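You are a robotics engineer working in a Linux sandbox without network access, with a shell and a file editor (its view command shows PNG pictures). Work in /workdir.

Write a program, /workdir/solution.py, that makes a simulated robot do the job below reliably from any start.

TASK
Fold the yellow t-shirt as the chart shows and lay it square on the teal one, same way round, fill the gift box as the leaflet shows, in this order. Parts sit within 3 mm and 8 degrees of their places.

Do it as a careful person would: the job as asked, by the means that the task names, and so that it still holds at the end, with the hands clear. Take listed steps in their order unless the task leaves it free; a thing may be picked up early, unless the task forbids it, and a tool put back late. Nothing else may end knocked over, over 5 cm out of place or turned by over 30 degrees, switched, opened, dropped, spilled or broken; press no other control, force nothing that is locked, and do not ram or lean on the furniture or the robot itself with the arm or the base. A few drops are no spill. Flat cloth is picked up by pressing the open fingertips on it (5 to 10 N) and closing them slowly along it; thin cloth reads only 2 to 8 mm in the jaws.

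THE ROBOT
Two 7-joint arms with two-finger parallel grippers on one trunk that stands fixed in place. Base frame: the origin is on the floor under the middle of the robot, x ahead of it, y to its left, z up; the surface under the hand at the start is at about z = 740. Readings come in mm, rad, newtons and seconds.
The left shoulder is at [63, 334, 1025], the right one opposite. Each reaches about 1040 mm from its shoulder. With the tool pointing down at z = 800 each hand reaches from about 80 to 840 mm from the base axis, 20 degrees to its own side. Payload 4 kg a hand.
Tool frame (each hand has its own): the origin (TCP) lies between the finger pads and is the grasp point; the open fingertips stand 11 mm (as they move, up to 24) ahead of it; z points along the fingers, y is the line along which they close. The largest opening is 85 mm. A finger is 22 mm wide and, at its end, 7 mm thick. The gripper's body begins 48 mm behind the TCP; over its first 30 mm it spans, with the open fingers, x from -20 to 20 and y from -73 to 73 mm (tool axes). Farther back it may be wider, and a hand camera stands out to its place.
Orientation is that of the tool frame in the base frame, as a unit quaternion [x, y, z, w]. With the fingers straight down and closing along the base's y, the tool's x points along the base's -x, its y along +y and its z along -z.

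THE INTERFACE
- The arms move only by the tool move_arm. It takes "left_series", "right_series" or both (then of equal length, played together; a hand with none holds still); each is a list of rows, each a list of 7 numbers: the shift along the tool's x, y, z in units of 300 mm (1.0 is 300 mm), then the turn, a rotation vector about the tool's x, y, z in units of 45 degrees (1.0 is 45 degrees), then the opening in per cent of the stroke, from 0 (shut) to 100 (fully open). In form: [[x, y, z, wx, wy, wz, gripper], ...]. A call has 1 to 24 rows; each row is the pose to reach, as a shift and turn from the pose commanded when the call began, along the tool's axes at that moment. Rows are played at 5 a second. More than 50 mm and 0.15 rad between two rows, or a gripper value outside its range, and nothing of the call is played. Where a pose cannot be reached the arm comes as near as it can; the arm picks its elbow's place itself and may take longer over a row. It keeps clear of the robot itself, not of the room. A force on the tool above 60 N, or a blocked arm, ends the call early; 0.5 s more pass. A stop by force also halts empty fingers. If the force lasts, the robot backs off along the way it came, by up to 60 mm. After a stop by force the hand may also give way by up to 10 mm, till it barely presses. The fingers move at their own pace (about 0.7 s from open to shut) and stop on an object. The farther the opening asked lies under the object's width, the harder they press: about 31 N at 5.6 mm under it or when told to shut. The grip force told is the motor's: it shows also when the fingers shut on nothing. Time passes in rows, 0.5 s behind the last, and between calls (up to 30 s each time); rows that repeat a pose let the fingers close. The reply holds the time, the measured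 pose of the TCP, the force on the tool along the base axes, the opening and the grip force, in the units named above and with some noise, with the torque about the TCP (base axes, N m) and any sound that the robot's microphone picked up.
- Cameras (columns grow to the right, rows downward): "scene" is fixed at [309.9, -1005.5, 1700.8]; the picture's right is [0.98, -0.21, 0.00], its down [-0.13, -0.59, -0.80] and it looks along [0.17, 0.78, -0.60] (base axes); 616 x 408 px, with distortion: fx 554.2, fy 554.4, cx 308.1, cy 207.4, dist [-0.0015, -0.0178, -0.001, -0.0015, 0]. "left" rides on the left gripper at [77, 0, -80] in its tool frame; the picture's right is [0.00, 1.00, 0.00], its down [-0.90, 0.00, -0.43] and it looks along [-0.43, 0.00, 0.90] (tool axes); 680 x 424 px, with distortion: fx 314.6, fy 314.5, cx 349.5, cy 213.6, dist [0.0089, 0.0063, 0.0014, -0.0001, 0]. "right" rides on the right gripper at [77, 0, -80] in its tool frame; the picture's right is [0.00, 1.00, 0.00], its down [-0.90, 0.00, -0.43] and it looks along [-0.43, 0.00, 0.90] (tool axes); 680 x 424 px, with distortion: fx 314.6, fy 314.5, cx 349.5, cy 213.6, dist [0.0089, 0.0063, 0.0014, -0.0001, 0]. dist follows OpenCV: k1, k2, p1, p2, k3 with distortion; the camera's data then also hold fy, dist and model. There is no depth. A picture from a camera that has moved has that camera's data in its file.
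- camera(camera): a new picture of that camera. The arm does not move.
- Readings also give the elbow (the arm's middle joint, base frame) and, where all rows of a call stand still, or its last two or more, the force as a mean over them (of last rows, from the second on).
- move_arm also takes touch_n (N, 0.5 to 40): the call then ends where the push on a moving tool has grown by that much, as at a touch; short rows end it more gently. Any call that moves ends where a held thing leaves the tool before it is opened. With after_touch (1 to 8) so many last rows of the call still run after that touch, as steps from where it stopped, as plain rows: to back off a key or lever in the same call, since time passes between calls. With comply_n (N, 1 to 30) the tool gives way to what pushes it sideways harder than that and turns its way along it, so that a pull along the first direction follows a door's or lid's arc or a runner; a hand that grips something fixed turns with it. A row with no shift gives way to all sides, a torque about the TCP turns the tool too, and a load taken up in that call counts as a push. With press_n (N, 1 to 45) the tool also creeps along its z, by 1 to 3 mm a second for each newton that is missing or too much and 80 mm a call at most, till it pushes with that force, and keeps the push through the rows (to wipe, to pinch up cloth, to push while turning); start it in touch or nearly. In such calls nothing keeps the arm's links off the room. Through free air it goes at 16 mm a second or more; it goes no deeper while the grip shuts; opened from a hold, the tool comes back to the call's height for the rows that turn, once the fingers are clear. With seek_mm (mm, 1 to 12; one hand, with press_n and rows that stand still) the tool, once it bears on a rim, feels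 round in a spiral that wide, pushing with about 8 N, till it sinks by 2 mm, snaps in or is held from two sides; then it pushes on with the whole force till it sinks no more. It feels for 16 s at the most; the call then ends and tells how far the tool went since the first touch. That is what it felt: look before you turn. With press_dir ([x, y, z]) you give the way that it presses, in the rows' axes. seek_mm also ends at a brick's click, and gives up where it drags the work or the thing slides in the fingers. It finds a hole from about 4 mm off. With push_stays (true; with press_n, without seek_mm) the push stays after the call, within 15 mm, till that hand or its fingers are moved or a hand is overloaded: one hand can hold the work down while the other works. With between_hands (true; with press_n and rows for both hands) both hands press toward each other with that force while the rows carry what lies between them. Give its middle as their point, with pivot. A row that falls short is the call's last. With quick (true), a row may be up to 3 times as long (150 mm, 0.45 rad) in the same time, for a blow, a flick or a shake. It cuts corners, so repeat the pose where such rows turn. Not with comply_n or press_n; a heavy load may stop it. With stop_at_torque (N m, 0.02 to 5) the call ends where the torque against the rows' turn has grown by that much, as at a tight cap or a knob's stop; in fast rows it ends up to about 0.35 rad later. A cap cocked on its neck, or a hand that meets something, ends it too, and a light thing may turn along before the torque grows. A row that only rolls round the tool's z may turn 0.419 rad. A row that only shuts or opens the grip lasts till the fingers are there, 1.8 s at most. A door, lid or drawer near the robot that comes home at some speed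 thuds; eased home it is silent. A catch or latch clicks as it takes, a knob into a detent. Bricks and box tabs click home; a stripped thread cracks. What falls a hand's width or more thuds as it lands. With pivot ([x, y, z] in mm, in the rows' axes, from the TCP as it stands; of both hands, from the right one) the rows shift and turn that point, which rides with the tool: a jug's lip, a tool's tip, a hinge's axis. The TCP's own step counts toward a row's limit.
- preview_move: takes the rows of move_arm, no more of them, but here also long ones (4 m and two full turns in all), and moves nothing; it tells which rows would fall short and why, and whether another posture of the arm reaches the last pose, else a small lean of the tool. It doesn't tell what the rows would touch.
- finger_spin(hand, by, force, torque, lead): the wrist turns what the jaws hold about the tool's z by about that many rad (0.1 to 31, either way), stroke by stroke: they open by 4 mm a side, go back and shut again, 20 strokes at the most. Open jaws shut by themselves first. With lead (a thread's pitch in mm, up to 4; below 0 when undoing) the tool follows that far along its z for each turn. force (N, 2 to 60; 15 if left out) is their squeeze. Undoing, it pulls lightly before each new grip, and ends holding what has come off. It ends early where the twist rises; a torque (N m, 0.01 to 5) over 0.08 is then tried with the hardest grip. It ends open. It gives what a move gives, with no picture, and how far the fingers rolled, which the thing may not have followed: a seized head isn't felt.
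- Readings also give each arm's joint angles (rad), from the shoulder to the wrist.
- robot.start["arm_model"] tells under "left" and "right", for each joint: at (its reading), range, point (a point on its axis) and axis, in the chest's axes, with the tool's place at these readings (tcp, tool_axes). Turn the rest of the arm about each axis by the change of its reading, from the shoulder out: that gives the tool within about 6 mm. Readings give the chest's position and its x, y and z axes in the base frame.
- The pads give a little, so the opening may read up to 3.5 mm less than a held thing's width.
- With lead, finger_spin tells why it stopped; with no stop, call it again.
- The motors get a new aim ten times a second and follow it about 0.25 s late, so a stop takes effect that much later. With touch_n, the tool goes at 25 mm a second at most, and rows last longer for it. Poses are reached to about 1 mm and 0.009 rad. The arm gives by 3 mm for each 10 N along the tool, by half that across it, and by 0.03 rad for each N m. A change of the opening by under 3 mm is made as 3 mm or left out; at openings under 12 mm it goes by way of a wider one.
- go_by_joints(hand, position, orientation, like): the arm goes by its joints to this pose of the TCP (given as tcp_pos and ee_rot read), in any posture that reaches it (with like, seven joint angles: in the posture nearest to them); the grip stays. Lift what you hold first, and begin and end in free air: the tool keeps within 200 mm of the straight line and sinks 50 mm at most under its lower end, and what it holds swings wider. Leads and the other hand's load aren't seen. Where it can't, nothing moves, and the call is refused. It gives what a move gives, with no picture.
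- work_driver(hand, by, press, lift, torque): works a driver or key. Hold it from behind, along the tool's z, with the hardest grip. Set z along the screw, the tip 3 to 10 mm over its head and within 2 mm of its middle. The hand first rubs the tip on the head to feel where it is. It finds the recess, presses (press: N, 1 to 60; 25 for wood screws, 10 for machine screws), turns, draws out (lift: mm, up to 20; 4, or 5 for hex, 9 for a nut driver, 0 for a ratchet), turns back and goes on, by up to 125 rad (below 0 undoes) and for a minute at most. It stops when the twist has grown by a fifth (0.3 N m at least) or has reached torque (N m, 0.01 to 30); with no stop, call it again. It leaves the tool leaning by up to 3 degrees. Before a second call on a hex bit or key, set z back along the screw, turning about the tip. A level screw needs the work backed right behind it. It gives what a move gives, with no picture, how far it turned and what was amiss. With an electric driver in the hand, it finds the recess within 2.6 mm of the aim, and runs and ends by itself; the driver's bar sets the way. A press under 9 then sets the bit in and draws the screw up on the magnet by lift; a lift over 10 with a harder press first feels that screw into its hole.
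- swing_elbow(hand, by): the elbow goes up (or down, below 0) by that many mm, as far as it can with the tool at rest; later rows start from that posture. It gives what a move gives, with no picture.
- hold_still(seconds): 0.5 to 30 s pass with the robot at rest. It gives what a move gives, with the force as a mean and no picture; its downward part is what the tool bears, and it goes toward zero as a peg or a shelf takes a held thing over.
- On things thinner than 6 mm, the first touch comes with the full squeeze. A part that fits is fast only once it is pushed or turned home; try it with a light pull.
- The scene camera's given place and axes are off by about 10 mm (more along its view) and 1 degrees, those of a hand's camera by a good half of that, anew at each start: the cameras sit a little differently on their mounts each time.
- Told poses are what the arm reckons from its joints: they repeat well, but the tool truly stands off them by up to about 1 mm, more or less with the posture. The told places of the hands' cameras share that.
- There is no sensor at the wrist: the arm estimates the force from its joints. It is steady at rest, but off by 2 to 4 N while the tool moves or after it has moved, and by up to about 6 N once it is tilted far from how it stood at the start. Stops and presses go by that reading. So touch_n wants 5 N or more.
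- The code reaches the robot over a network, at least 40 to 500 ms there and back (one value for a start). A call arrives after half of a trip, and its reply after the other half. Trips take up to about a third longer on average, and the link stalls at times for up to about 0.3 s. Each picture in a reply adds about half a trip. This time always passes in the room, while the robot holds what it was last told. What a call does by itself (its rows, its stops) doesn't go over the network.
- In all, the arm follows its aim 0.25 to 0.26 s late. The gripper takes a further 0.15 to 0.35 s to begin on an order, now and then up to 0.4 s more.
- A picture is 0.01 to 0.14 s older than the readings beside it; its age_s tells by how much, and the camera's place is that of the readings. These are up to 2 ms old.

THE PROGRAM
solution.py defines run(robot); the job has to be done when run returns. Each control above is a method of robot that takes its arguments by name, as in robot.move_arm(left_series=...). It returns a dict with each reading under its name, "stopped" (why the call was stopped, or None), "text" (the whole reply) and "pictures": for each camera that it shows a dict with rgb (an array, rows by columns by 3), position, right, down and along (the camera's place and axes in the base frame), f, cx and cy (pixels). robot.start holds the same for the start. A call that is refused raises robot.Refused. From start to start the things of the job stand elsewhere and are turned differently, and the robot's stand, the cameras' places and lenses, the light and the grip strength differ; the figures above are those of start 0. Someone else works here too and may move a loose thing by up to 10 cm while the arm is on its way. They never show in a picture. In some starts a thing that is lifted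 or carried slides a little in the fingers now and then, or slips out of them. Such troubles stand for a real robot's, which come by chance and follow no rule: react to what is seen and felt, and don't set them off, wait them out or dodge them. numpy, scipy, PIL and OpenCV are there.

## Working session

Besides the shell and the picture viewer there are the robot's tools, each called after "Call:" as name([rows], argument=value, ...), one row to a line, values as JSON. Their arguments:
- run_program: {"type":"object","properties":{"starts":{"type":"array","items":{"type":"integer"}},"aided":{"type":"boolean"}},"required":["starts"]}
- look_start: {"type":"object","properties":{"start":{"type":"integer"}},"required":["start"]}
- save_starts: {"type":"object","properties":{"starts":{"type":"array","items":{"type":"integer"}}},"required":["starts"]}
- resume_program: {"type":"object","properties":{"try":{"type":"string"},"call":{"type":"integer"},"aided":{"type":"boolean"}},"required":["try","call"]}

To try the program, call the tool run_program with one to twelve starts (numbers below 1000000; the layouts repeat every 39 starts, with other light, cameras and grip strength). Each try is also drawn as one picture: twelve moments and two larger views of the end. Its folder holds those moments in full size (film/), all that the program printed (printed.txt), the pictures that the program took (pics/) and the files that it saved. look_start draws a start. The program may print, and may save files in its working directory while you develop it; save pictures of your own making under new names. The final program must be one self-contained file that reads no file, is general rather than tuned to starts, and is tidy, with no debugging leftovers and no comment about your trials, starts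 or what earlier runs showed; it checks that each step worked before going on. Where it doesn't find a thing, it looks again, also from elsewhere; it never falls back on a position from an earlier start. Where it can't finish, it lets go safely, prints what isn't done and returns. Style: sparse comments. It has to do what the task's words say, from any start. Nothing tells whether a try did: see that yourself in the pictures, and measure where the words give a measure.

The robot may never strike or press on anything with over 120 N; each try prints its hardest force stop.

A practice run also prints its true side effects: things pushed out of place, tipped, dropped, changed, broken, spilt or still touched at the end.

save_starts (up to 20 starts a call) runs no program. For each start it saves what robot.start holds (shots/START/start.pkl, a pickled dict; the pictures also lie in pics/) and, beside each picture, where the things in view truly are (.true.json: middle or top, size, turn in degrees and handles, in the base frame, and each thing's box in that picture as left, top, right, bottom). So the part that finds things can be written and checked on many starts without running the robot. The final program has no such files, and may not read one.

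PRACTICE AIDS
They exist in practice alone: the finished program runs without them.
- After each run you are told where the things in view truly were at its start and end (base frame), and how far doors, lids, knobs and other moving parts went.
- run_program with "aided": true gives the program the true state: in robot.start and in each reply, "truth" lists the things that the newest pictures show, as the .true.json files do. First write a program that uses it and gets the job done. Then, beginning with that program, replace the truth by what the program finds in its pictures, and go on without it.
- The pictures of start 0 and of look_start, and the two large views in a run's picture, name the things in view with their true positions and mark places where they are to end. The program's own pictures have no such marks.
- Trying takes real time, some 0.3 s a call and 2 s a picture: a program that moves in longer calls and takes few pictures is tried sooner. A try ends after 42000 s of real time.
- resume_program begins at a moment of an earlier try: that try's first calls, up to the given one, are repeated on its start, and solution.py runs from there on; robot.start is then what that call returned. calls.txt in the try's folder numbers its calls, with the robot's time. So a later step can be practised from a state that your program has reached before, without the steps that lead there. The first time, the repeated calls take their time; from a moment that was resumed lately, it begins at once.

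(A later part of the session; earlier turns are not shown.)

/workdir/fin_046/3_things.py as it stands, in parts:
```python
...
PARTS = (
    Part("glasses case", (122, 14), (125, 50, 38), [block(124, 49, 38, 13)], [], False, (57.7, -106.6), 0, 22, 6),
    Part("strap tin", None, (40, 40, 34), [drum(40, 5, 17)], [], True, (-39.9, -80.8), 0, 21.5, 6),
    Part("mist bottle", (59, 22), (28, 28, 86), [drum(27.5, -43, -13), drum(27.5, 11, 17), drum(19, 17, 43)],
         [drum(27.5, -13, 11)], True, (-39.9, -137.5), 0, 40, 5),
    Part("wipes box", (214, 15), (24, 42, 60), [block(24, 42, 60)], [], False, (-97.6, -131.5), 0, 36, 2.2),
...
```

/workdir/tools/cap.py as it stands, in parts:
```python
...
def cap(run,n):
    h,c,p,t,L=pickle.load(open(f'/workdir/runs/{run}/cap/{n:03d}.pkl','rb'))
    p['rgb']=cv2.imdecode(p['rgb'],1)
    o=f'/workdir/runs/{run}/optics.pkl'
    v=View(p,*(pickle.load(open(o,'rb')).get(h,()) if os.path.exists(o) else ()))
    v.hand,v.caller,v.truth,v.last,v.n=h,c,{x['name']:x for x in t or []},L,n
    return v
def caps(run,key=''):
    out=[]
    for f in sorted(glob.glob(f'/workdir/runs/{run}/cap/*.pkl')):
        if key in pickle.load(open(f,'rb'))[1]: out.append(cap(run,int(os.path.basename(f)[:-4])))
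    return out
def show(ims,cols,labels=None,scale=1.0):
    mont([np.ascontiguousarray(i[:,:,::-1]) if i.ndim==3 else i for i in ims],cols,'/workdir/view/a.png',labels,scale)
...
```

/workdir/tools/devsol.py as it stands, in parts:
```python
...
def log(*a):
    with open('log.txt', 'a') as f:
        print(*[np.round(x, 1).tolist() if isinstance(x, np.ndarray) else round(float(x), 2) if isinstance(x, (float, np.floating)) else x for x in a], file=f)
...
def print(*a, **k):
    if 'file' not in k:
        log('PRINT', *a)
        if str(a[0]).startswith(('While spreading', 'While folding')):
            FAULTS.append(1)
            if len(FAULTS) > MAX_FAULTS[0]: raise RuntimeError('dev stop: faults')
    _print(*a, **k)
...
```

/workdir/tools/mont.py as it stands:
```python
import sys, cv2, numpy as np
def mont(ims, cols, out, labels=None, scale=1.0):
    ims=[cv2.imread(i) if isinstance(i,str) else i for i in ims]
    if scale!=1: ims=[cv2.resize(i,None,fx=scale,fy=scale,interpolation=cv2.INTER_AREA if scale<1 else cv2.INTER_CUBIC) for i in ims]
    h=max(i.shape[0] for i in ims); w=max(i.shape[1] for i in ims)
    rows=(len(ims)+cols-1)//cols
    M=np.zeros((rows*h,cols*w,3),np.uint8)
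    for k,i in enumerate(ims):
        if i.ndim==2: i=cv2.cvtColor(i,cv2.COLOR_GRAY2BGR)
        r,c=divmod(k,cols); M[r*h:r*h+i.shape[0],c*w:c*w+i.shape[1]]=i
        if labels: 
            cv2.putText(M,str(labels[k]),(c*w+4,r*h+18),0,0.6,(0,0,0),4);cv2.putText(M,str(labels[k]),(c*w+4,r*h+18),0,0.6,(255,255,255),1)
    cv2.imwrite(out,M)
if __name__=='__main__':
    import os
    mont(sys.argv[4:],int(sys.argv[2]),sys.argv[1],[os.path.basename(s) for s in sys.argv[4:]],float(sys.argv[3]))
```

```bash
cd /workdir && cat fin/8_*.py fin/9_*.py; cat src/devlog.py src/devfull.py src/devres.py src/d47.py
```

```text
# Folding

TEAL_SIZE = (229, 189)


def arc(grip, end, rot, n, rise):
    """Poses along the arc that turns the gripped edge over, flattened by rise so that the crease stays down."""
    start, turn = grip.p + grip.slide, (rot * grip.rot.inv()).as_rotvec()
    way, height = at(end - start, 0), end[2] - start[2]
    size = (way @ way + height ** 2) / (2 * np.linalg.norm(way))
    poses = []
    for f in np.arange(1, n + 1) / n:
        angle = f * (math.pi - math.asin(height / size))
        z = max(size * math.sin(angle) * (1 - (1 - rise) * math.sin(math.pi * f)), 6)
        poses.append(tips(start + unit(way) * size * (1 - math.cos(angle)) + z * UP, Rot.from_rotvec(f * turn) * grip.rot))
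    return poses


def follow(arms, plans):
    arms.play({hand: [(*pose, 0) for pose in plan.path] for hand, plan in plans.items()})
    check_hold(arms, plans)


def crease(view, shirt, k, low, high):
    """How far out from the middle the crease on one side lies, or None where it is hidden."""
    s, t = np.mgrid[low:high:2, 40:160]
    grid = shirt.point(s, k * t, TABLE + 10)
    yellow, bare = (view.sample(image, grid) > 0.5 for image in (view.colour(*YELLOW), view.table()))
    edges = [t[0, last] for row, beyond in zip(yellow, bare) if row.any()
             for last in [np.flatnonzero(row)[-1]] if beyond[last + 3:last + 9].sum() > 3]
    return float(np.median(edges)) if len(edges) > 5 else None


def peel(grip, way, rot, lead):
    """Poses that roll the gripped edge over, keeping low, in step with another edge that has lead millimetres to go."""
    start, turn, length = grip.p + grip.slide, (rot * grip.rot.inv()).as_rotvec(), np.linalg.norm(way)
    poses = []
    for f in np.arange(1, 15) / 14:
        gone = max(length - (1 - f) * max(lead, length), 0)
        z = min(6 + 7 * math.sqrt(gone), 36, 26 + (length - gone) / 3)
        poses.append(tips(start + unit(way) * gone + z * UP, Rot.from_rotvec(f * turn) * grip.rot))
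    return poses


def fold_side(bench, shirt, k):
    arms, inward, hem = bench.arms, -k * shirt.left, shirt.end(1)
    aims = {"left": (77, hem - 60, hem - 8), "right": (93, -160, -60)}
    s, t = shirt.border(1, k, -150, -60)
    sleeve = shirt.point(s, uniform_filter1d(t, 15), CLOTH)
    lead = 2 * (np.abs(t).max() - 50 - aims["right"][0])

    def grip(hand, rot):
        if hand == "left":
            return corner_grip(shirt, k, rot)
        line = closing_line(rot, inward)
        return Grip(sleeve[np.argmin(sleeve @ (line + 2 * inward))] + 14 * unit(line + 2 * inward), rot, 15 * line * (line @ inward))

    def plan(hand, cost, rot):
        taken = grip(hand, rot)
        slack = 20 if hand == "left" else 68 - 30 * (closing_line(rot, inward) @ inward) ** 2
        last = down(posture(hand, taken.p, rot)[0], 38, shirt.yaw + 90) if hand == "right" and k < 0 else rot
        way = max(2 * (abs(shirt.local(taken.p + taken.slide)[1]) - aims[hand][0]) - slack, 40)
        return Plan(cost, taken, peel(taken, way * inward, last, lead))

    ends = {hand: grip(hand, down(shirt.yaw)).p for hand in HANDS}
    plans = choose(arms, {hand: [plan(hand, *stance) for stance in stances(hand, [p, p + 160 * inward + 40 * UP], shirt.yaw + 90)]
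                          for hand, p in ends.items()})
    pinch(arms, shirt, plans, force=0)
    follow(arms, plans)
    for _ in range(3):
        seen = {hand: crease(arms.look(hand), shirt, k, *aims[hand][1:]) for hand in HANDS}
        errors = {hand: t - aims[hand][0] for hand, t in seen.items() if t and t > aims[hand][0] + 2}
        if not errors:
            break
        carry(arms, {hand: (arms.pose[hand].p + inward * min(1.8 * error, 50),) for hand, error in errors.items()}, step=15, wait=1)
    leave(arms, HANDS, 40 * inward - 8 * UP, 30)


def fold_hem(bench, shirt):
    arms, back, middle = bench.arms, -shirt.along, shirt.edge[:, 0].min() + 222

    def plan(hand, cost, rot):
        grip = corner_grip(shirt, SIDE[hand], rot, TABLE + 0.5)
        s, t = shirt.local(grip.p + grip.slide)
        flap = s - middle - 18 - 20 * (closing_line(rot, back) @ shirt.left) ** 2
        end = shirt.point(middle - flap, t + 2 * SIDE[hand], TABLE + 50)
        return Plan(cost, grip, arc(grip, end, splayed(hand, down(posture(hand, grip.p, rot)[0]), 12), 16, 0.75))

    plans = choose(arms, {hand: [plan(hand, *stance) for stance in stances(hand, [corner_grip(shirt, k, down(0)).p], shirt.yaw + 15 * k)]
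                          for hand, k in SIDE.items()})
    pinch(arms, shirt, plans, force=0)
    follow(arms, plans)
    leave(arms, HANDS, 45 * back - 6 * UP)


def pile(bench):
    """The frame of the teal shirt, with s toward its collar."""
    return Frame(bench.box.point(-3, 55, 0), bench.box.yaw)


def turn_over(bench, packet, teal):
    """Lifts the packet by its fold, and lays it face up on the teal shirt from the far edge toward the robot."""
    arms, length = bench.arms, packet.end(1) - packet.edge[:, 0].min()
    for splay in range(14, 33, 3):
        grips = {hand: corner_grip(packet, k, splayed(hand, down(packet.yaw + 90), splay), TABLE + 8) for hand, k in SIDE.items()}
        if all(reaches(hand, *tips(grip.p + 45 * UP, grip.rot)) for hand, grip in grips.items()):
            break
    pinch(arms, packet, choose(arms, {hand: [Plan(0, grip, [])] for hand, grip in grips.items()}), 46)
    middle, held = np.mean([fingertips(arms, hand) for hand in HANDS], 0), dict(arms.pose)

    def bring(p, yaw, **options):
        for pitch in range(0, 80, 2):
            turn = pitched(turned(yaw - packet.yaw), pitch)
            goals = {hand: (p + turn.apply(held[hand].p - middle), turn * held[hand].rot) for hand in HANDS}
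            if all(reaches(hand, *goal) for hand, goal in goals.items()):
                break
        carry(arms, goals, **options)

    bring(middle + 130 * UP - 50 * packet.along, packet.yaw, step=35)
    bring(at(middle, TABLE + 330) - 90 * packet.along, packet.yaw, step=35)
    bring(teal.point(-10, 0, TEAL_TOP + length + 70), teal.yaw)
    bring(teal.point(130, 0, TEAL_TOP + length - 5), teal.yaw, wait=3)
    for f in (0.5, 1):
        bring(teal.point(130 - 213 * f, 0, TEAL_TOP + length - 5 - (length - 35) * f), teal.yaw, step=25)
    leave(arms, HANDS, 6 * UP - 45 * teal.along)


def reach_over(arms, p, yaw, opening):
    """Brings the right fingertips over p, as upright as they reach. Returns the orientation."""
    rot = down(yaw, next((lean for lean in range(0, 60, 3) if reaches("right", *tips(p + 90 * UP, down(yaw, lean)))), 60))
    arms.move("right", *tips(p + 90 * UP, rot), opening)
    return rot


def pat(bench):
    """Pats the folded shirt flat, from its collar toward the robot."""
    arms, teal = bench.arms, pile(bench)
    spots = [teal.point(s, t, TEAL_TOP) for s in (50, 10, -30, -80) for t in (40, -40)]
    arms.travel({"left": park("left")})
    rot = reach_over(arms, spots[0], outward("right", teal.origin) / 2, 45)
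    for p in spots:
        arms.move("right", *tips(p + 55 * UP, rot))
        arms.play({"right": [(*tips(p + z * UP, rot), 45) for z in (30, 12, 12, 35, 55)]})


def packed(bench):
    """The folded shirt's outline in the frame of the teal one."""
    teal = pile(bench)
    bench.arms.travel({"right": (*gaze(teal.point(-60, 0, 1130), teal.point(0, 0, TEAL_TOP)), 100)})
    return Outline(bench.arms.look("right"), teal.origin, teal.yaw, TEAL_TOP + 15)


def tuck(arms, shirt, k):
    """Pushes in a layer that sticks out between the corners of one side. False if there is none."""
    corners = np.array([shirt.edge[np.argmax(shirt.edge @ (end, k))] for end in (-1, 1)])
    s, t = shirt.border(1, k, *corners[:, 0])
    out = k * t - np.maximum(k * np.interp(s, *corners.T) + 8, TEAL_SIZE[1] / 2 - 2)
    if out.max() < 10:
        return False
    stretch = s[out > out.max() / 2]
    spots = shirt.point(np.arange(stretch.max() - 5, stretch.min() - 6, -24), t[out.argmax()] + 17 * k, (RIM if k > 0 else FOAM) + 2)
    rot = reach_over(arms, spots[0], shirt.yaw, 0)
    for p in spots:
        arms.move("right", *tips(p + 40 * UP, rot))
        arms.move("right", *tips(p, rot), step=20)
        arms.shift(["right"], -k * (out.max() + 18) * shirt.left, step=8, wait=1)
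        arms.shift(["right"], 8 * k * shirt.left + 40 * UP)
    return True


def tidy(bench):
    """Pats the folded shirt and tucks in its sides. Returns its outline."""
    pat(bench)
    shirt = packed(bench)
    tucked = [tuck(bench.arms, shirt, k) for k in (1, -1)]
    return packed(bench) if any(tucked) else shirt


def overhang(shirt):
    """By how much the folded shirt's edges or size miss those of the teal one, at the worst."""
    edges = np.array([shirt.edge.max(0), -shirt.edge.min(0)]) - np.divide(TEAL_SIZE, 2)
    return float(max(np.abs(edges).max(), np.abs(edges.sum(0)).max()))


# The job

def find_shirt(bench):
    for y in (0, -250, 200):
        try:
            shirt = overlook(bench, vec(bench.front + 310, bench.line + y, TABLE))
            return shirt if np.abs(shirt.edge).max() < Outline.SPAN - 5 else overlook(bench, shirt.middle)
        except Fault:
            continue
    raise Fault("the yellow shirt was not found")


def take_off_box(bench, shirt):
    """Brings a shirt that lies badly on the teal one back to the table."""
    arms, teal = bench.arms, pile(bench)
    shirt = Outline(shirt.view, teal.origin, teal.yaw, TEAL_TOP + 10)
    places = [p for s in range(-70, 71, 35) for t in (-50, 0, 50) if shirt.covers(vec(s, t)) for p in [shirt.point(s, t, TEAL_TOP + 4)]]
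    p = min(places, key=lambda p: np.linalg.norm(p - shirt.middle))
    arms.travel({"left": park("left")})
    pinch(arms, shirt, choose(arms, {"right": [Plan(cost, Grip(p, rot, np.zeros(3)), []) for cost, rot in stances("right", [p], 90)]}), 70)
    arms.rise(1200)
    put_down(bench)


def next_hold(bench, shirt, toward, any_sleeve):
    """A place on the outline and its inward bearing: a flat sleeve, else the tip toward a point, else the likeliest cuff."""
    gathered, flat = ([cuff for cuff in shirt.cuffs(*size) if bench.support(cuff[1]) == TABLE] for size in CUFFS)
    if not gathered:
        raise Fault("the shirt does not lie on the table")
    misfit, middle, inward = min(flat, key=lambda cuff: cuff[0])
    if any_sleeve and misfit < 0.3:
        return min((middle + 25 * heading(inward + turn) for turn in (90, -90)), key=lambda p: np.linalg.norm(p - shirt.middle)), inward
    return min(gathered, key=lambda cuff: cuff[0] if toward is None else np.linalg.norm(cuff[1] - toward))[1:]


def spread(bench):
    """Works the shirt till it lies flat and face down with its hem on the far side. Returns its outline."""
    arms, draws, tip = bench.arms, 0, None
    for _ in range(12):
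        try:
            shirt, toward, tip = find_shirt(bench), tip, None
            body = shirt.body()
            flat = bool(body) and body.flat()
            if flat and body.print_area() < 600:
                return body
            if body and not flat and draws < 3:
                draws += 1
                lay_by_hem(bench, body)
            elif shirt.covers(shirt.local(pile(bench).point(*np.mgrid[-70:71:35, -50:51:50], 0))).sum() > 2:
                take_off_box(bench, shirt)
            else:
                draws, shirt = 0, shirt if np.ptp(shirt.edge, axis=0).max() > 330 else overlook(bench, shirt.middle, 1080)
                hang_up(arms, shirt, *next_hold(bench, shirt, body.point(-60, -300, TABLE) if flat else toward, not flat))
                catch_tip(arms)
                tip = lay_by_tips(bench)
        except Fault as fault:
            print("While spreading the shirt:", fault)
            put_down(bench)
    raise Fault("the shirt could not be spread out")


def persist(bench, step):
    """Does a step, and again if its grip was missed."""
    for _ in range(2):
        try:
            return step()
        except Missed as fault:
            print("While folding the shirt:", fault)
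            put_down(bench)
    return step()


def fold_shirt(bench):
    body = spread(bench)

    def seen(s, z, level, *bounds):
        """The outline from over s, if its left edge, its right edge and its length lie within their bounds."""
        shirt = Outline(overlook(bench, body.point(s, 0, 0), z).view, body.origin, body.yaw, TABLE + level)
        measures = shirt.edge[:, 1].max(), -shirt.edge[:, 1].min(), np.ptp(shirt.edge[:, 0])
        if not all(low < measure < high for measure, (low, high) in zip(measures, bounds)):
            raise Fault("the shirt does not lie as it should")
        return shirt

    out, tucked, whole, halved = (170, 300), (50, 135), (390, 490), (185, 280)
    persist(bench, lambda: fold_side(bench, seen(0, 1370, 4, out, out, whole), 1))
    persist(bench, lambda: fold_side(bench, seen(0, 1370, 8, tucked, out, whole), -1))
    persist(bench, lambda: fold_hem(bench, seen(0, 1370, 8, tucked, tucked, whole)))
    persist(bench, lambda: turn_over(bench, seen(-110, 1150, 14, tucked, tucked, halved), pile(bench)))


def pack_shirt(bench):
    for _ in range(3):
        try:
            clear_table(bench)
            fold_shirt(bench)
            if overhang(tidy(bench)) > 25:
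                raise Fault("the shirt does not lie square on the teal one")
            return
        except Fault as fault:
            print("While folding the shirt:", fault)
            put_down(bench)
    raise Fault("the shirt could not be folded")


def run(robot):
    arms, remaining, undone = Arms(robot), list(PARTS), ["the shirt is not folded neatly on the teal one"]
    try:
        bench = Bench(arms)
        pack_shirt(bench)
        undone.clear()
        fill_box(bench, remaining)
    except (Fault, robot.Refused) as fault:
        print("Stopped:", fault)
    try:
        arms.unload()
        arms.travel({hand: park(hand) for hand in HANDS})
    except (Fault, robot.Refused) as fault:
        print("While drawing back:", fault)
    undone += ["the %s is not in its pocket" % part.name for part in remaining]
    print("Not done: " + "; ".join(undone) if undone else "Done.")


# ---- development logging ----
import time, pickle, os
T0 = time.time()
SAVED = []
def log(*a):
    with open('log.txt', 'a') as f:
        print(*[np.round(x, 1).tolist() if isinstance(x, np.ndarray) else round(float(x), 2) if isinstance(x, (float, np.floating)) else x for x in a], file=f)
_print = print
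def print(*a, **k):
    if 'file' not in k:
        log('PRINT', *a)
        if str(a[0]).startswith(('While spreading', 'While folding')):
            FAULTS.append(1)
            if len(FAULTS) > MAX_FAULTS[0]: raise RuntimeError('dev stop: faults')
    _print(*a, **k)
FAULTS = []; MAX_FAULTS = [2]; MAX_TIME = [4000]
def caller():
    import sys
    f = sys._getframe(2); out = []
    while f and len(out) < 2:
        if f.f_code.co_name not in ('go', 'move', 'shift', 'grip', 'look', 'wrapped', '<listcomp>', '<dictcomp>', 'play', 'picture'): out.append('%s:%d' % (f.f_code.co_name, f.f_lineno))
        f = f.f_back
    return '<'.join(out)
LAST = {}; CALLS = [0]; TRUTH = {}
class Spy:
    def __init__(self, robot):
        self.robot, self.start, self.Refused = robot, robot.start, robot.Refused
        for t in robot.start.get('truth', []): TRUTH[t['name']] = t
    def __getattr__(self, name):
        def wrapped(**k):
            if time.time() - T0 > MAX_TIME[0]: raise RuntimeError('dev stop: time')
            try:
                r = getattr(self.robot, name)(**k)
            except self.Refused as e:
                log('REFUSED', name, caller(), str(e)[:200]); raise
            CALLS[0] += 1
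            LAST.update({x: r[x] for x in r if x.startswith(('left_', 'right_', 'time_s'))})
            for t in r.get('truth', []): TRUTH[t['name']] = t
            if name == 'preview_move':
                log(CALLS[0], 'preview', r['text'][:160].replace('\n', ' ')); return r
            s = '%d t%.0f r%.0f %s %s' % (CALLS[0], LAST.get('time_s', 0), time.time() - T0, name[:4], caller())
            if name == 'camera':
                p = dict(r['pictures'][k['camera']]); p['rgb'] = cv2.imencode('.png', p['rgb'])[1]
                os.makedirs('cap', exist_ok=True)
                pickle.dump((k['camera'], caller(), p, r.get('truth'), dict(LAST)), open('cap/%03d.pkl' % CALLS[0], 'wb'))
                log(s, k['camera']); return r
            for h in HANDS:
                if h + '_series' in k or k.get('hand') == h:
                    s += ' | %s %s F%s w%.1f g%.0f' % (h[0], np.round(r[h + '_tcp_pos'], 1).tolist(), np.round(r[h + '_contact_force']).astype(int).tolist(), r[h + '_gripper_width'], r[h + '_grasp_force'])
                    s += ' e%.0f' % r[h + '_elbow'][2]
                    if r[h + '_elbow'][2] < 1000: s += ' !!LOW'
            extra = [l for l in r['text'].split('\n') if l and not l.startswith(('left_', 'right_', 'time_s', 'chest', 'left joints', 'right joints'))]
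            if r['stopped'] or 'out of reach' in r['text'] or 'seek_mm' in k or 'sound' in r['text']: s += ' !! %s' % ' / '.join(extra)[:400]
            log(s)
            return r
        return wrapped
def traced(name, show):
    f = globals()[name]
    def wrapped(*a, **k):
        r = f(*a, **k); log('   ', name, *show(r, *a)); return r
    globals()[name] = wrapped
def _true(part):
    t = [t for n, t in TRUTH.items() if part.name in n]
    return np.array(t[0]['centre']) if t else np.zeros(3)
traced('find_part', lambda r, v, part, *a: (part.name, r[0] and r[0].p, 'err', r[0] and r[0].p - _true(part), r[0] and standing(r[0]), r[1]))
traced('fit_box', lambda r, *a: (r[0].origin, r[0].yaw, r[1]))
traced('find_box', lambda r, *a: (r.origin, r.yaw) if r else (None,))
traced('mount_error', lambda r, *a: (np.degrees(r[:3]), r[3:]))


def corners():
    t = TRUTH.get('yellow t-shirt')
    return (np.array(t['own_corners'] + [t['neck']]).astype(int), t['top_z'], t['lies_open']) if t else (np.zeros((5, 3)),)
traced('crease', lambda r, *a: (r,))
traced('lowest_tip', lambda r, *a: (r, corners()[0][1:3]))
traced('choose', lambda r, *a: [(h, round(p.cost), round(posture(h, p.grip.p, p.grip.rot)[0]), round(math.degrees(np.linalg.norm(posture(h, p.grip.p, p.grip.rot)[1])))) for h, p in r.items()])
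traced('overhang', lambda r, *a: (r,))
traced('seated', lambda r, *a: (r,))
_change = Outline.change
def _ch(self, view, p):
    r = _change(self, view, p); log('    change', r); return r
Outline.change = _ch
def profile(o):
    try:
        log('   sides', [[round(o.side(k, s)) for k in (1, -1)] for s in (-170, -100, -30, 100, 180) if s < o.end(1)], 'ends', o.edge[:, 0].min(), o.end(1), 'area', int(o.mask.sum()), o.origin, o.yaw, *corners())
    except Fault: log('   sides ?')
def before(name):
    f = globals()[name]
    def wrapped(bench, o, *a):
        log('STEP', name, 'call', CALLS[0]); profile(o); return f(bench, o, *a)
    globals()[name] = wrapped
for _n in ('lay_by_hem', 'fold_side', 'fold_hem', 'turn_over'): before(_n)
_carry = carry
def carry(arms, goals, **o):
    _carry(arms, goals, **o)
    if 'turn_over' in __import__('sys')._getframe(2).f_code.co_name and o.get('wait'):
        arms.robot.camera(camera='scene'); log('   hang', *corners())
def final_looks(arms, c):
    arms.go({'left': gaze(vec(c[0] - 130, c[1] + 330, 1000), at(c, 770), -90) + (100,), 'right': gaze(vec(c[0] - 40, c[1], 1130), at(c, 770)) + (100,)})
    arms.look('left'); arms.look('right'); t = TRUTH.get('yellow t-shirt')
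    if t: log('END', c, (np.array(t['corners']) - at(c, 765)).astype(int), t['top_z'], (corners()[0] - at(c, 765)).astype(int))
_tidy = tidy
def tidy(bench):
    r = _tidy(bench); final_looks(bench.arms, pile(bench).origin); return r
_clear = clear_table
def clear_table(bench):
    pickle.dump(bench.arms.optics, open('optics.pkl', 'wb')); _clear(bench)
    log('front', bench.front, 'end', bench.end, 'line', bench.line, 'box', bench.box.origin, bench.box.yaw)
_run = run
def run(robot):
    _run(Spy(robot))


def resumed(robot, run_name):
    arms = Arms(Spy(robot))
    arms.opening = {h: 0 if arms.width(h) < 9 else min(arms.width(h) / 0.85, 100) for h in HANDS}
    arms.optics = pickle.load(open(('/workdir/runs/%s/optics.pkl' if os.path.exists('/workdir/runs/%s/optics.pkl' % run_name) else '/workdir/data/optics/%s.pkl') % run_name, 'rb'))
    bench = Bench.__new__(Bench)
    bench.arms, bench.box, bench.parts, bench.middle = arms, None, {}, 0.0
    return arms, bench
def restore(bench, run_name):
    import re
    m = re.findall(r'front (\S+) end (\S+) line (\S+) box \[(\S+), (\S+), 0.0\] (\S+)', open('/workdir/runs/%s/log.txt' % run_name).read())[0]
    bench.front, bench.end, bench.line, x, y, yaw = map(float, m); bench.box = Frame((x, y), yaw); bench.middle = y + 50
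def run(robot):
    arms, bench = resumed(robot, '046_start1031')
    bench.middle = -30
    bench.survey(PARTS)
    part = PARTS[3]
    arms.travel({'left': park('left')})
    inspect(bench, 'right', part)
    log('room', finger_room(bench, 'right', part), bench.box.origin, bench.box.yaw)
    def lower(arms, hand, p, step, force=7):
        r = arms.move(hand, p, step=step, touch_n=force); arms.look(hand); return r
    globals()['lower'] = lower
    stand_up(bench, 'right', part)
```

```bash
cd /workdir && cat tools/ed.py; cat tools/cap.py; cat src/partsonly.py; ls runs | awk -F_ '{print $1}' | uniq -c | tail -30; for d in runs/*/; do n=$(ls $d/cap 2>/dev/null | wc -l); [ $n -gt 0 ] && grep -l sight_box $d/log.txt; done 2>/dev/null | wc -l; df -h /workdir | tail -1
```

```text
def sub(f,a,b):
    import glob
    f=glob.glob('/workdir/fin/%s_*.py'%f)[0] if isinstance(f,int) else f
    s=open(f).read(); assert s.count(a)==1,(f,a,s.count(a)); open(f,'w').write(s.replace(a,b))
import os,sys,time; sys.path.insert(0,'/workdir/tools')
from lib import *
from mont import mont
exec(''.join(open(f).read() for f in sorted(glob.glob('/workdir/fin/[0-9]*.py'))))
np.set_printoptions(precision=1,suppress=True,linewidth=200)
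def cap(run,n):
    h,c,p,t,L=pickle.load(open(f'/workdir/runs/{run}/cap/{n:03d}.pkl','rb'))
    p['rgb']=cv2.imdecode(p['rgb'],1)
    o=f'/workdir/runs/{run}/optics.pkl'
    v=View(p,*(pickle.load(open(o,'rb')).get(h,()) if os.path.exists(o) else ()))
    v.hand,v.caller,v.truth,v.last,v.n=h,c,{x['name']:x for x in t or []},L,n
    return v
def caps(run,key=''):
    out=[]
    for f in sorted(glob.glob(f'/workdir/runs/{run}/cap/*.pkl')):
        if key in pickle.load(open(f,'rb'))[1]: out.append(cap(run,int(os.path.basename(f)[:-4])))
    return out
def show(ims,cols,labels=None,scale=1.0):
    mont([np.ascontiguousarray(i[:,:,::-1]) if i.ndim==3 else i for i in ims],cols,'/workdir/view/a.png',labels,scale)
import os
if __name__=='__main__' and len(sys.argv)>3:
    run,cols,scale=sys.argv[1],int(sys.argv[2]),float(sys.argv[3])
    vs=sum([[cap(run,int(a))] if a.isdigit() else caps(run,a) for a in sys.argv[4:]],[])
    show([v.rgb for v in vs],cols,['%d %s %s'%(v.n,v.hand[0],v.caller.split('<')[0]) for v in vs],scale)


def run(robot):
    arms = Arms(Spy(robot))
    bench = Bench(arms)
    pickle.dump(arms.optics, open('optics.pkl', 'wb'))
    clear_table(bench)
    log('front', bench.front, 'end', bench.end, 'line', bench.line, 'box', bench.box.origin)
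    rng = np.random.default_rng(int(robot.start['left_tcp_pos'][0] * 10))
    drops = {PARTS[k].name for k in rng.choice(5, 2, replace=False)}
    log('drops', drops)
    real = sight_box
    def dropping(bench, part, empty, lean):
        if part.name in drops:
            drops.remove(part.name)
            p, rot = arms.pose['right']
            q = bench.box.point(*part.pocket, p[2])
            d = unit(q - p) * 25
            arms.play({'right': [(p + d * k, rot, 100) for k in (0, 1, 2, 3)]})
            raise Fault('forced drop of the ' + part.name)
        return real(bench, part, empty, lean)
    globals()['sight_box'] = dropping
    remaining = list(PARTS)
    fill_box(bench, remaining)
    print('remaining', [p.name for p in remaining])
    bench.survey([])
    for n, t in TRUTH.items(): log('TRUE', n, t['centre'], t.get('yaw'), t.get('tilt'))
     10 018
      3 019
      1 020
      8 021
      4 022
      4 023
      4 024
      2 025
      4 026
      4 027
      1 028
      4 029
      4 030
      1 031
      1 032
      6 033
      6 034
      1 035
      1 036
      1 037
      2 038
      1 039
      1 040
      1 041
      6 042
      1 043
      1 044
      1 045
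     10 046
      1 047
24
/dev/vda        252G  4.4G   77G   6% /
```

```bash
cd /workdir && cat tools/mock.py | head -120; cat tools/t15.py tools/t16.py; cat tools/seats.py
```

```text
exec(open('/workdir/tools/cap.py').read().split("import os\nif __name__")[0])
class Mock:
    class Refused(Exception): pass
    def __init__(s):
        s.start=pickle.load(open('/workdir/shots/0/start.pkl','rb')); s.st=dict(s.start); s.pic=None; s.quiet=False
    def rows(s,k):
        out={}
        for h in HANDS:
            if h+'_series' in k:
                p,r=s.arms.pose[h]; out[h]=[(p+r.apply(np.array(x[:3])*300), r*Rot.from_rotvec(np.array(x[3:6])*math.pi/4)) for x in k[h+'_series']]
                assert len(out[h])<=24
        return out
    def preview_move(s,**k):
        ok=all(240<np.linalg.norm(p-r.apply(WRIST*UP)-shoulder(h))<733 for h,path in s.rows(k).items() for p,r in path)
        return {'text':'every row is in reach' if ok else 'no'}
    def move_arm(s,**k):
        R=s.rows(k); name='<'.join(f.name for f in __import__('traceback').extract_stack()[::-1] if f.name not in('move_arm','play','go','move','shift','<module>'))
        for h,path in R.items():
            last=s.arms.pose[h]
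            for p,r in path:
                if np.linalg.norm(p-last[0])>50 or (last[1].inv()*r).magnitude()>0.15: print('  LONG ROW',name,h,np.linalg.norm(p-last[0]),(last[1].inv()*r).magnitude())
                d=np.linalg.norm(p-r.apply(WRIST*UP)-shoulder(h))
                if not 250<d<728: print('  REACH',name,h,p,round(d))
                last=(p,r)
            s.st[h+'_tcp_pos']=last[0]; s.st[h+'_ee_rot']=last[1].as_quat(); s.st[h+'_gripper_width']=max(3,0.85*k[h+'_series'][-1][6]); s.st[h+'_grasp_force']=30; s.st[h+'_joint angles']=[0]*7
        n=len(next(iter(R.values())))
        g=min(gap(*[R[h][i] if h in R else s.arms.pose[h] for h in HANDS]) for i in range(n))
        if g<30: print('  GAP',name,round(g))
        if not s.quiet: print(name,n,[(h[0],R[h][-1][0].round().tolist(),round(posture(h,*R[h][-1])[0]),round(math.degrees(np.linalg.norm(posture(h,*R[h][-1])[1])))) for h in R],'gap',round(g))
        s.st.update(stopped=None,text=''); return dict(s.st)
    def camera(s,camera): return {'pictures':{camera:s.pic}}
def world(bx,by,quiet=False):
    m=Mock(); m.quiet=quiet; arms=Arms(m); m.arms=arms
    b=Bench.__new__(Bench); b.arms=arms; b.box=Frame((bx,by),0); b.front=bx-470; b.end=by+730; b.line=float(np.clip(250,by+363,b.end-250))
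    arms.pose={h:Pose(*b_[:2]) for h,b_ in {'left':gaze(vec(560,b.line,1370),vec(600,b.line,740)),'right':(vec(b.front+220,b.line-400,1040),down(40))}.items()}
    return m,arms,b
def moved(pic,by):
    p=dict(pic); p['position']=np.array(p['position'])+by; return p
def raw(run,n):
    p=pickle.load(open(f'/workdir/runs/{run}/cap/{n:03d}.pkl','rb'))[2]; p['rgb']=cv2.imdecode(p['rgb'],1); return p
# the whole cloth pipeline on canned pictures
exec(open('/workdir/tools/mock.py').read())
import re
Outline.change=lambda *a:0
crease=lambda *a:None
def lowest_tip(arms):
    for a in VIEWS: arms.move('right',*side_view(a))
    return vec(590,280,1130)
_ov=overlook; _ch=choose; CH=[]
def choose(*a):
    r=_ch(*a); CH.append(' '.join('%s%d/%d'%(h[0],posture(h,p.grip.p,p.grip.rot)[0],round(math.degrees(np.linalg.norm(posture(h,p.grip.p,p.grip.rot)[1])))) for h,p in r.items())); return r
def test(run,bx,by,dx=0,dy=0,quiet=True):
    L=open(f'/workdir/runs/{run}/log.txt').read()
    front,line=[float(x) for x in re.search(r'front (\S+) end \S+ line (\S+)',L).groups()]
    m,arms,b=world(bx,by,quiet); ns=[v.n for v in caps(run,'overlook')]
    arms.optics=pickle.load(open(f'/workdir/runs/{run}/optics.pkl','rb'))
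    seq=iter(enumerate(ns)); CH.clear()
    def overlook(bench,*a,**k):
        i,n=next(seq)
        m.pic=moved(raw(run,n),vec(b.front-front+(i>2)*(dx+np.clip(725-b.front,450,500)-485),b.line-line+dy,0)); return _ov(bench,*a,**k)
    globals()['overlook']=overlook
    try: fold_shirt(b); pat(b); CH.append("pat %d" % round(math.degrees(np.linalg.norm(posture("right",*arms.pose["right"])[1]))))
    except Fault as f: CH.append('FAULT '+str(f))
    print(bx,by,dx,dy,' | '.join(CH[1:]))
if __name__=='__main__':
    for bx,bys in ((670,(-380,-30)),(720,(-30,)),(770,(-280,-80))):
        for by in bys:
            test('030_start12',bx,by); test('030_start0',bx,by,15,15)
exec(open('/workdir/tools/mock.py').read())
top=[v for v in caps('042_start91','final_looks') if v.hand=='right'][-1]
base=Outline(top,(767,-125),0,780)
import copy
for bx,by in ((670,-380),(670,-30),(720,-30),(770,-280),(770,-80)):
    for k in (1,-1):
        m,arms,b=world(bx,by,True); teal=pile(b)
        arms.pose={'left':Pose(*park('left')),'right':Pose(*gaze(teal.point(-60, 0, 1130), teal.point(0, 0, TEAL_TOP)))}
        o=copy.copy(base); o.origin=teal.origin; o.edge=base.edge*(1,-k)
        print(bx,by,k,[tuck(arms,o,j) for j in (1,-1)],round(math.degrees(np.linalg.norm(posture("right",*arms.pose["right"])[1]))),overhang(o))
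        arms.travel({"right": (*gaze(teal.point(-60, 0, 1130), teal.point(0, 0, TEAL_TOP)), 100)})
import re,sys,glob
for f in sorted(sum([glob.glob('/workdir/runs/%s_*/log.txt'%a) for a in sys.argv[1:]],[])):
    L=open(f).read().split('\n'); out=[]; z0=None; zs=[]
    for l in L:
        m=re.search(r'move (\w+):\d+<(\w+).*?\| [rl] \[(\S+), (\S+), (\S+)\] F(\[.*?\]) w(\S+) g(\S+)',l)
        if not m: continue
        if m[1]=='seat' and z0 is None: z0=float(m[5])-34; zs=['w%.0f'%float(m[7])]
        elif z0 is not None and 'seat' in (m[1],m[2]): zs.append('%.0f'%(float(m[5])-z0)+(m[6].replace(' ','') if '!!' in l else ''))
        elif z0 is not None: out.append(' '.join(zs)); z0=None
    if out: print(f.split('/')[-2],' | '.join(out))
```

```bash
cd /workdir && cat > /tmp/h1.py <<'E'
exec(open('/workdir/tools/cap.py').read().split("import os\nif __name__")[0])
first=True
for f in sorted(glob.glob('/workdir/runs/*/log.txt')):
    if 'sight_box' not in open(f).read(): continue
    run=f.split('/')[-2]; out=[]
    for v in caps(run,'sight_box')[1::2]:
        p=np.array(v.last['right_tcp_pos']); r=Rot.from_quat(v.last['right_ee_rot'])
        if not v.truth: continue
        n,t=min(((n,t) for n,t in v.truth.items() if 'centre' in t and any(q.name in n for q in PARTS)),key=lambda e:np.linalg.norm(np.array(e[1]['centre'])-p),default=(None,None))
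        if t is None: continue
        if first: print(t); first=False
        out.append('%s %s'%(n.split()[-1][:4],r.inv().apply(np.array(t['centre'])-p))+(' t%.0f'%t['tilt'] if 'tilt' in t else ''))
    print(run,' | '.join(out))
E
python3 /tmp/h1.py; python3 tools/seats.py 018 019 021 033 034 042
```

```text
{'name': 'small glasses case', 'centre': [728.0, -137.0, 827.0], 'size': [50.0, 125.0, 38.0], 'yaw': 90.0, 'tilt': 0, 'foot_top_z': [808.0, 846.0]}
022_start15 case [-1.   0.2 24.8] t0 | tin [-0.1 -0.1 27.3] t0 | bott [ 1.4  0.1 16.1] t0 | box [ 0.8 -0.2 29. ] t0 | stic [ 0.7 -0.1 31.2] t1
022_start7 case [ 2.1  0.7 24.7] t0 | tin [ 4.1  0.4 22.1] t0 | bott [ 0.4  1.2 19.8] t0 | box [ 1.   1.  28.3] t0 | stic [ 0.8  0.6 30.5] t0
022_start8 case [-1.4 -0.5 24.4] t0 | tin [ 0.7 -0.3 27.3] t0 | bott [ 0.7 -0.6 19.8] t0 | box [-0.4 -0.4 27.7] t0 | stic [ 0.7 -0.  31.2] t0
022_start9 case [-3.6  0.6 25.3] t0 | tin [ 2.4  0.4 24.1] t1 | bott [ 3.5  0.2 16.3] t0 | box [ 1.8 -0.  26.8] t0 | stic [ 0.3  0.2 30.7] t0
030_start0 case [-1.9  0.7 24.6] t0 | tin [ 2.6  0.4 27.1] t0 | bott [ 0.4  1.1 20.4] t0 | box [ 0.7  0.8 27.7] t0 | stic [-0.1  0.7 30.5] t0
030_start12 case [ 0.5 -1.4 24.5] t0 | tin [ 0.3 -0.  26.7] t0 | bott [-0.3 -0.2 19.9] t0 | box [-0.5 -1.  27.1] t0 | stic [ 1.1 -0.3 29.7] t0
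033_start29 case [-5.7  0.  25.6] t0 | tin [ 1.3  0.7 27.6] t0 | bott [ 0.3 -0.3 20.6] t0 | box [ 0.1  0.2 28.9] t0 | stic [ 0.1  0.  30.8] t0
033_start41 case [-5.8  0.6 25.8] t0 | tin [ 0.8  0.5 27. ] t0 | bott [-0.6  0.8 19.3] t1 | box [-1.   0.9 28.1] t0 | stic [-0.5  0.4 31.1] t0
033_start46 case [ 1.  -0.2 29.7] t1 | tin [ 0.6  0.6 29.8] t0 | bott [-1.4 -0.5 20.3] t0 | box [ 1.3  0.1 28.2] t0 | stic [ 5.2 -0.  26.2] t1
033_start48 case [-3.6 -0.2 25.4] t0 | tin [-0.4  0.2 26.7] t0 | bott [-1.  -0.5 19.6] t0 | box [ 0.5  0.2 28.5] t0 | stic [ 0.2  0.4 30.2] t0
033_start62 case [-6.8 -0.1 24.9] t0 | tin [ 1.3  0.1 28.8] t0 | bott [-0.3 -0.1 20.6] t0 | box [ 0.6  0.  28.4] t0 | stic [ 1.3 -0.1 31.3] t0
033_start74 case [-0.3  1.1 23.8] t0 | tin [-1.   1.2 27.2] t0 | bott [-0.7  1.  20.7] t0 | box [-0.4  1.5 29.2] t0 | stic [ 0.6 -1.3 30.6] t0
034_start44 case [-6.   0.4 25.5] t0 | tin [ 0.1 -0.2 26.7] t0 | bott [-0.1 -0.  20.5] t0 | box [-0.1 -0.5 28.3] t0 | stic [ 0.7 -0.3 30.8] t0
034_start54 case [ 0.1  0.6 24.4] t0 | tin [ 2.3  0.1 27.7] t0 | bott [ 0.4  0.2 19.4] t0 | box [-0.4  0.1 28.3] t0 | stic [ 0.2  0.8 30.9] t0
034_start61 case [-2.8 -0.2 24.9] t0 | tin [ 0.9  0.1 26.5] t0 | bott [-1.3  0.6 19.8] t0 | box [-0.4 -0.4 28.8] t0 | stic [ 0.7  0.4 31.9] t0
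034_start63 case [-8.3  1.5 29.3] t2 | tin [ 1.3  0.8 26.9] t0 | bott [ 1.2  0.5 20.2] t0 | box [ 1.   0.5 28.1] t0 | stic [ 1.4  0.2 30.4] t0
034_start67 case [-6.5  0.2 25.3] t0 | tin [-0.7  0.5 26.7] t0 | bott [-0.3 -0.2 20.6] t0 | box [ 0.7 -0.2 28.6] t0 | stic [ 0.1  0.1 31. ] t0
037_start68 case [-4.7  0.4 24.3] t0 | tin [ 0.   0.7 26.2] t0 | bott [-0.1  0.1 20.9] t0 | box [-1.  -0.2 26.9] t0 | stic [ 0.  -0.3 30. ] t0
042_start112 case [-6.5 -0.  25.7] t0 | tin [-0.4 -0.7 27.9] t0 | bott [ 0.7 -0.3 19.6] t0 | box [-0.3  0.3 28.2] t0 | stic [-0.2  0.4 31.6] t0
042_start79 case [ 0.9  0.2 24. ] t0 | tin [ 0.6 -0.3 27.3] t0 | bott [ 0.6 -0.3 20.4] t0 | box [ 1.3 -0.2 28.7] t0 | stic [ 1.2  0.7 30.9] t0
042_start81 case [-1.2 -0.8 24.9] t0 | tin [-0.5 -0.1 26.9] t0 | bott [-0.1 -1.  20.6] t0 | box [ 0.9 -1.1 28.3] t0 | stic [ 0.7 -0.1 31.8] t0
042_start88 case [-3.5 -0.4 25. ] t0 | tin [-0.4 -0.6 27.1] t0 | bott [ 0.9 -0.3 21. ] t1 | box [ 1.  -0.4 28.5] t0 | stic [ 1.5  0.1 30.4] t1
042_start91 case [-4.9 -0.7 25.4] t0 | tin [ 1.1 -0.6 26.4] t0 | bott [ 0.3 -0.9 20.2] t0 | box [ 0.2 -0.4 27.7] t0 | stic [ 2.1 -0.1 34.6] t1
042_start94 case [ 0.5 -0.1 25.4] t0 | tin [ 1.2 -0.1 27.6] t0 | bott [ 0.3 -0.4 20.1] t0 | box [ 1.  -0.3 27.9] t0 | stic [-0.1 -0.  30.8] t0
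033_start29 w50 16[-2,-1,1] 10[-1,-2,1] 10[-2,-2,2] | w40 2 | w28 2 | w42 2 0 0 0 | w22 2
033_start41 w50 2 | w40 15[0,0,2] 1 | w28 0 | w42 1 | w22 2
033_start46 w50 21[0,1,-1] 7[0,0,0] 7[-1,1,0] | w40 4[-1,0,0] | w28 1 | w42 16[1,1,1] 16[1,1,0] 15[1,0,0] -6[3,4,6] | w22 20[0,1,1] 20[-1,0,1] 20[0,0,1] 4[0,0,2]
033_start48 w50 15[0,1,-2] 1 | w40 2 | w28 0 | w42 2 | w22 1
033_start62 w50 15[1,1,0] 2 | w39 17[1,0,1] 17[0,0,1] 17[0,1,0] 3[0,-1,1] | w28 2 | w41 2 | w22 1
033_start74 w50 1 | w40 2 | w28 1 | w42 2 | w22 1
034_start44 w50 2 | w40 1 | w28 2 | w42 2 | w22 1
034_start54 w50 14[0,0,-2] 8[2,-1,0] 4 | w39 16[2,-1,0] 16[0,-1,0] 16[0,0,1] 2[1,0,1] | w28 1 | w42 1 | w22 2
034_start61 w50 2 | w40 15[-2,-2,-2] 15[-1,-1,-1] 3 | w28 2 | w42 1 | w22 2
034_start63 w50 6[-2,2,2] 6 | w40 2 | w28 2 | w42 2 | w22 2
034_start67 w50 2 | w40 1 | w28 2 | w42 1 | w22 2
042_start112 w50 2 | w40 2 | w28 1 | w42 2 | w22 2
042_start79 w50 2 | w40 2 | w28 2 | w42 2 | w22 2
042_start81 w50 3 | w40 1 | w28 1 | w42 1 | w22 3[1,0,2]
042_start88 w50 2 | w40 2 | w28 2 | w42 2 | w22 2
042_start91 w50 1 | w40 1 | w28 2 | w42 1 | w22 5[0,1,0] 4
042_start94 w50 2 | w40 16[-1,-2,1] 4 | w28 2 | w42 1 | w22 2
```

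```bash
cd /workdir && rm -f view/a.png; cat > /tmp/h2.py <<'E'
exec(open('/workdir/tools/cap.py').read().split("import os\nif __name")[0])
vs=caps('033_start46','sight_box')
show([v.rgb[:,130:570] for v in vs],4,[str(v.n) for v in vs],1.0)
E
python3 /tmp/h2.py
```

```text
(no output)
```

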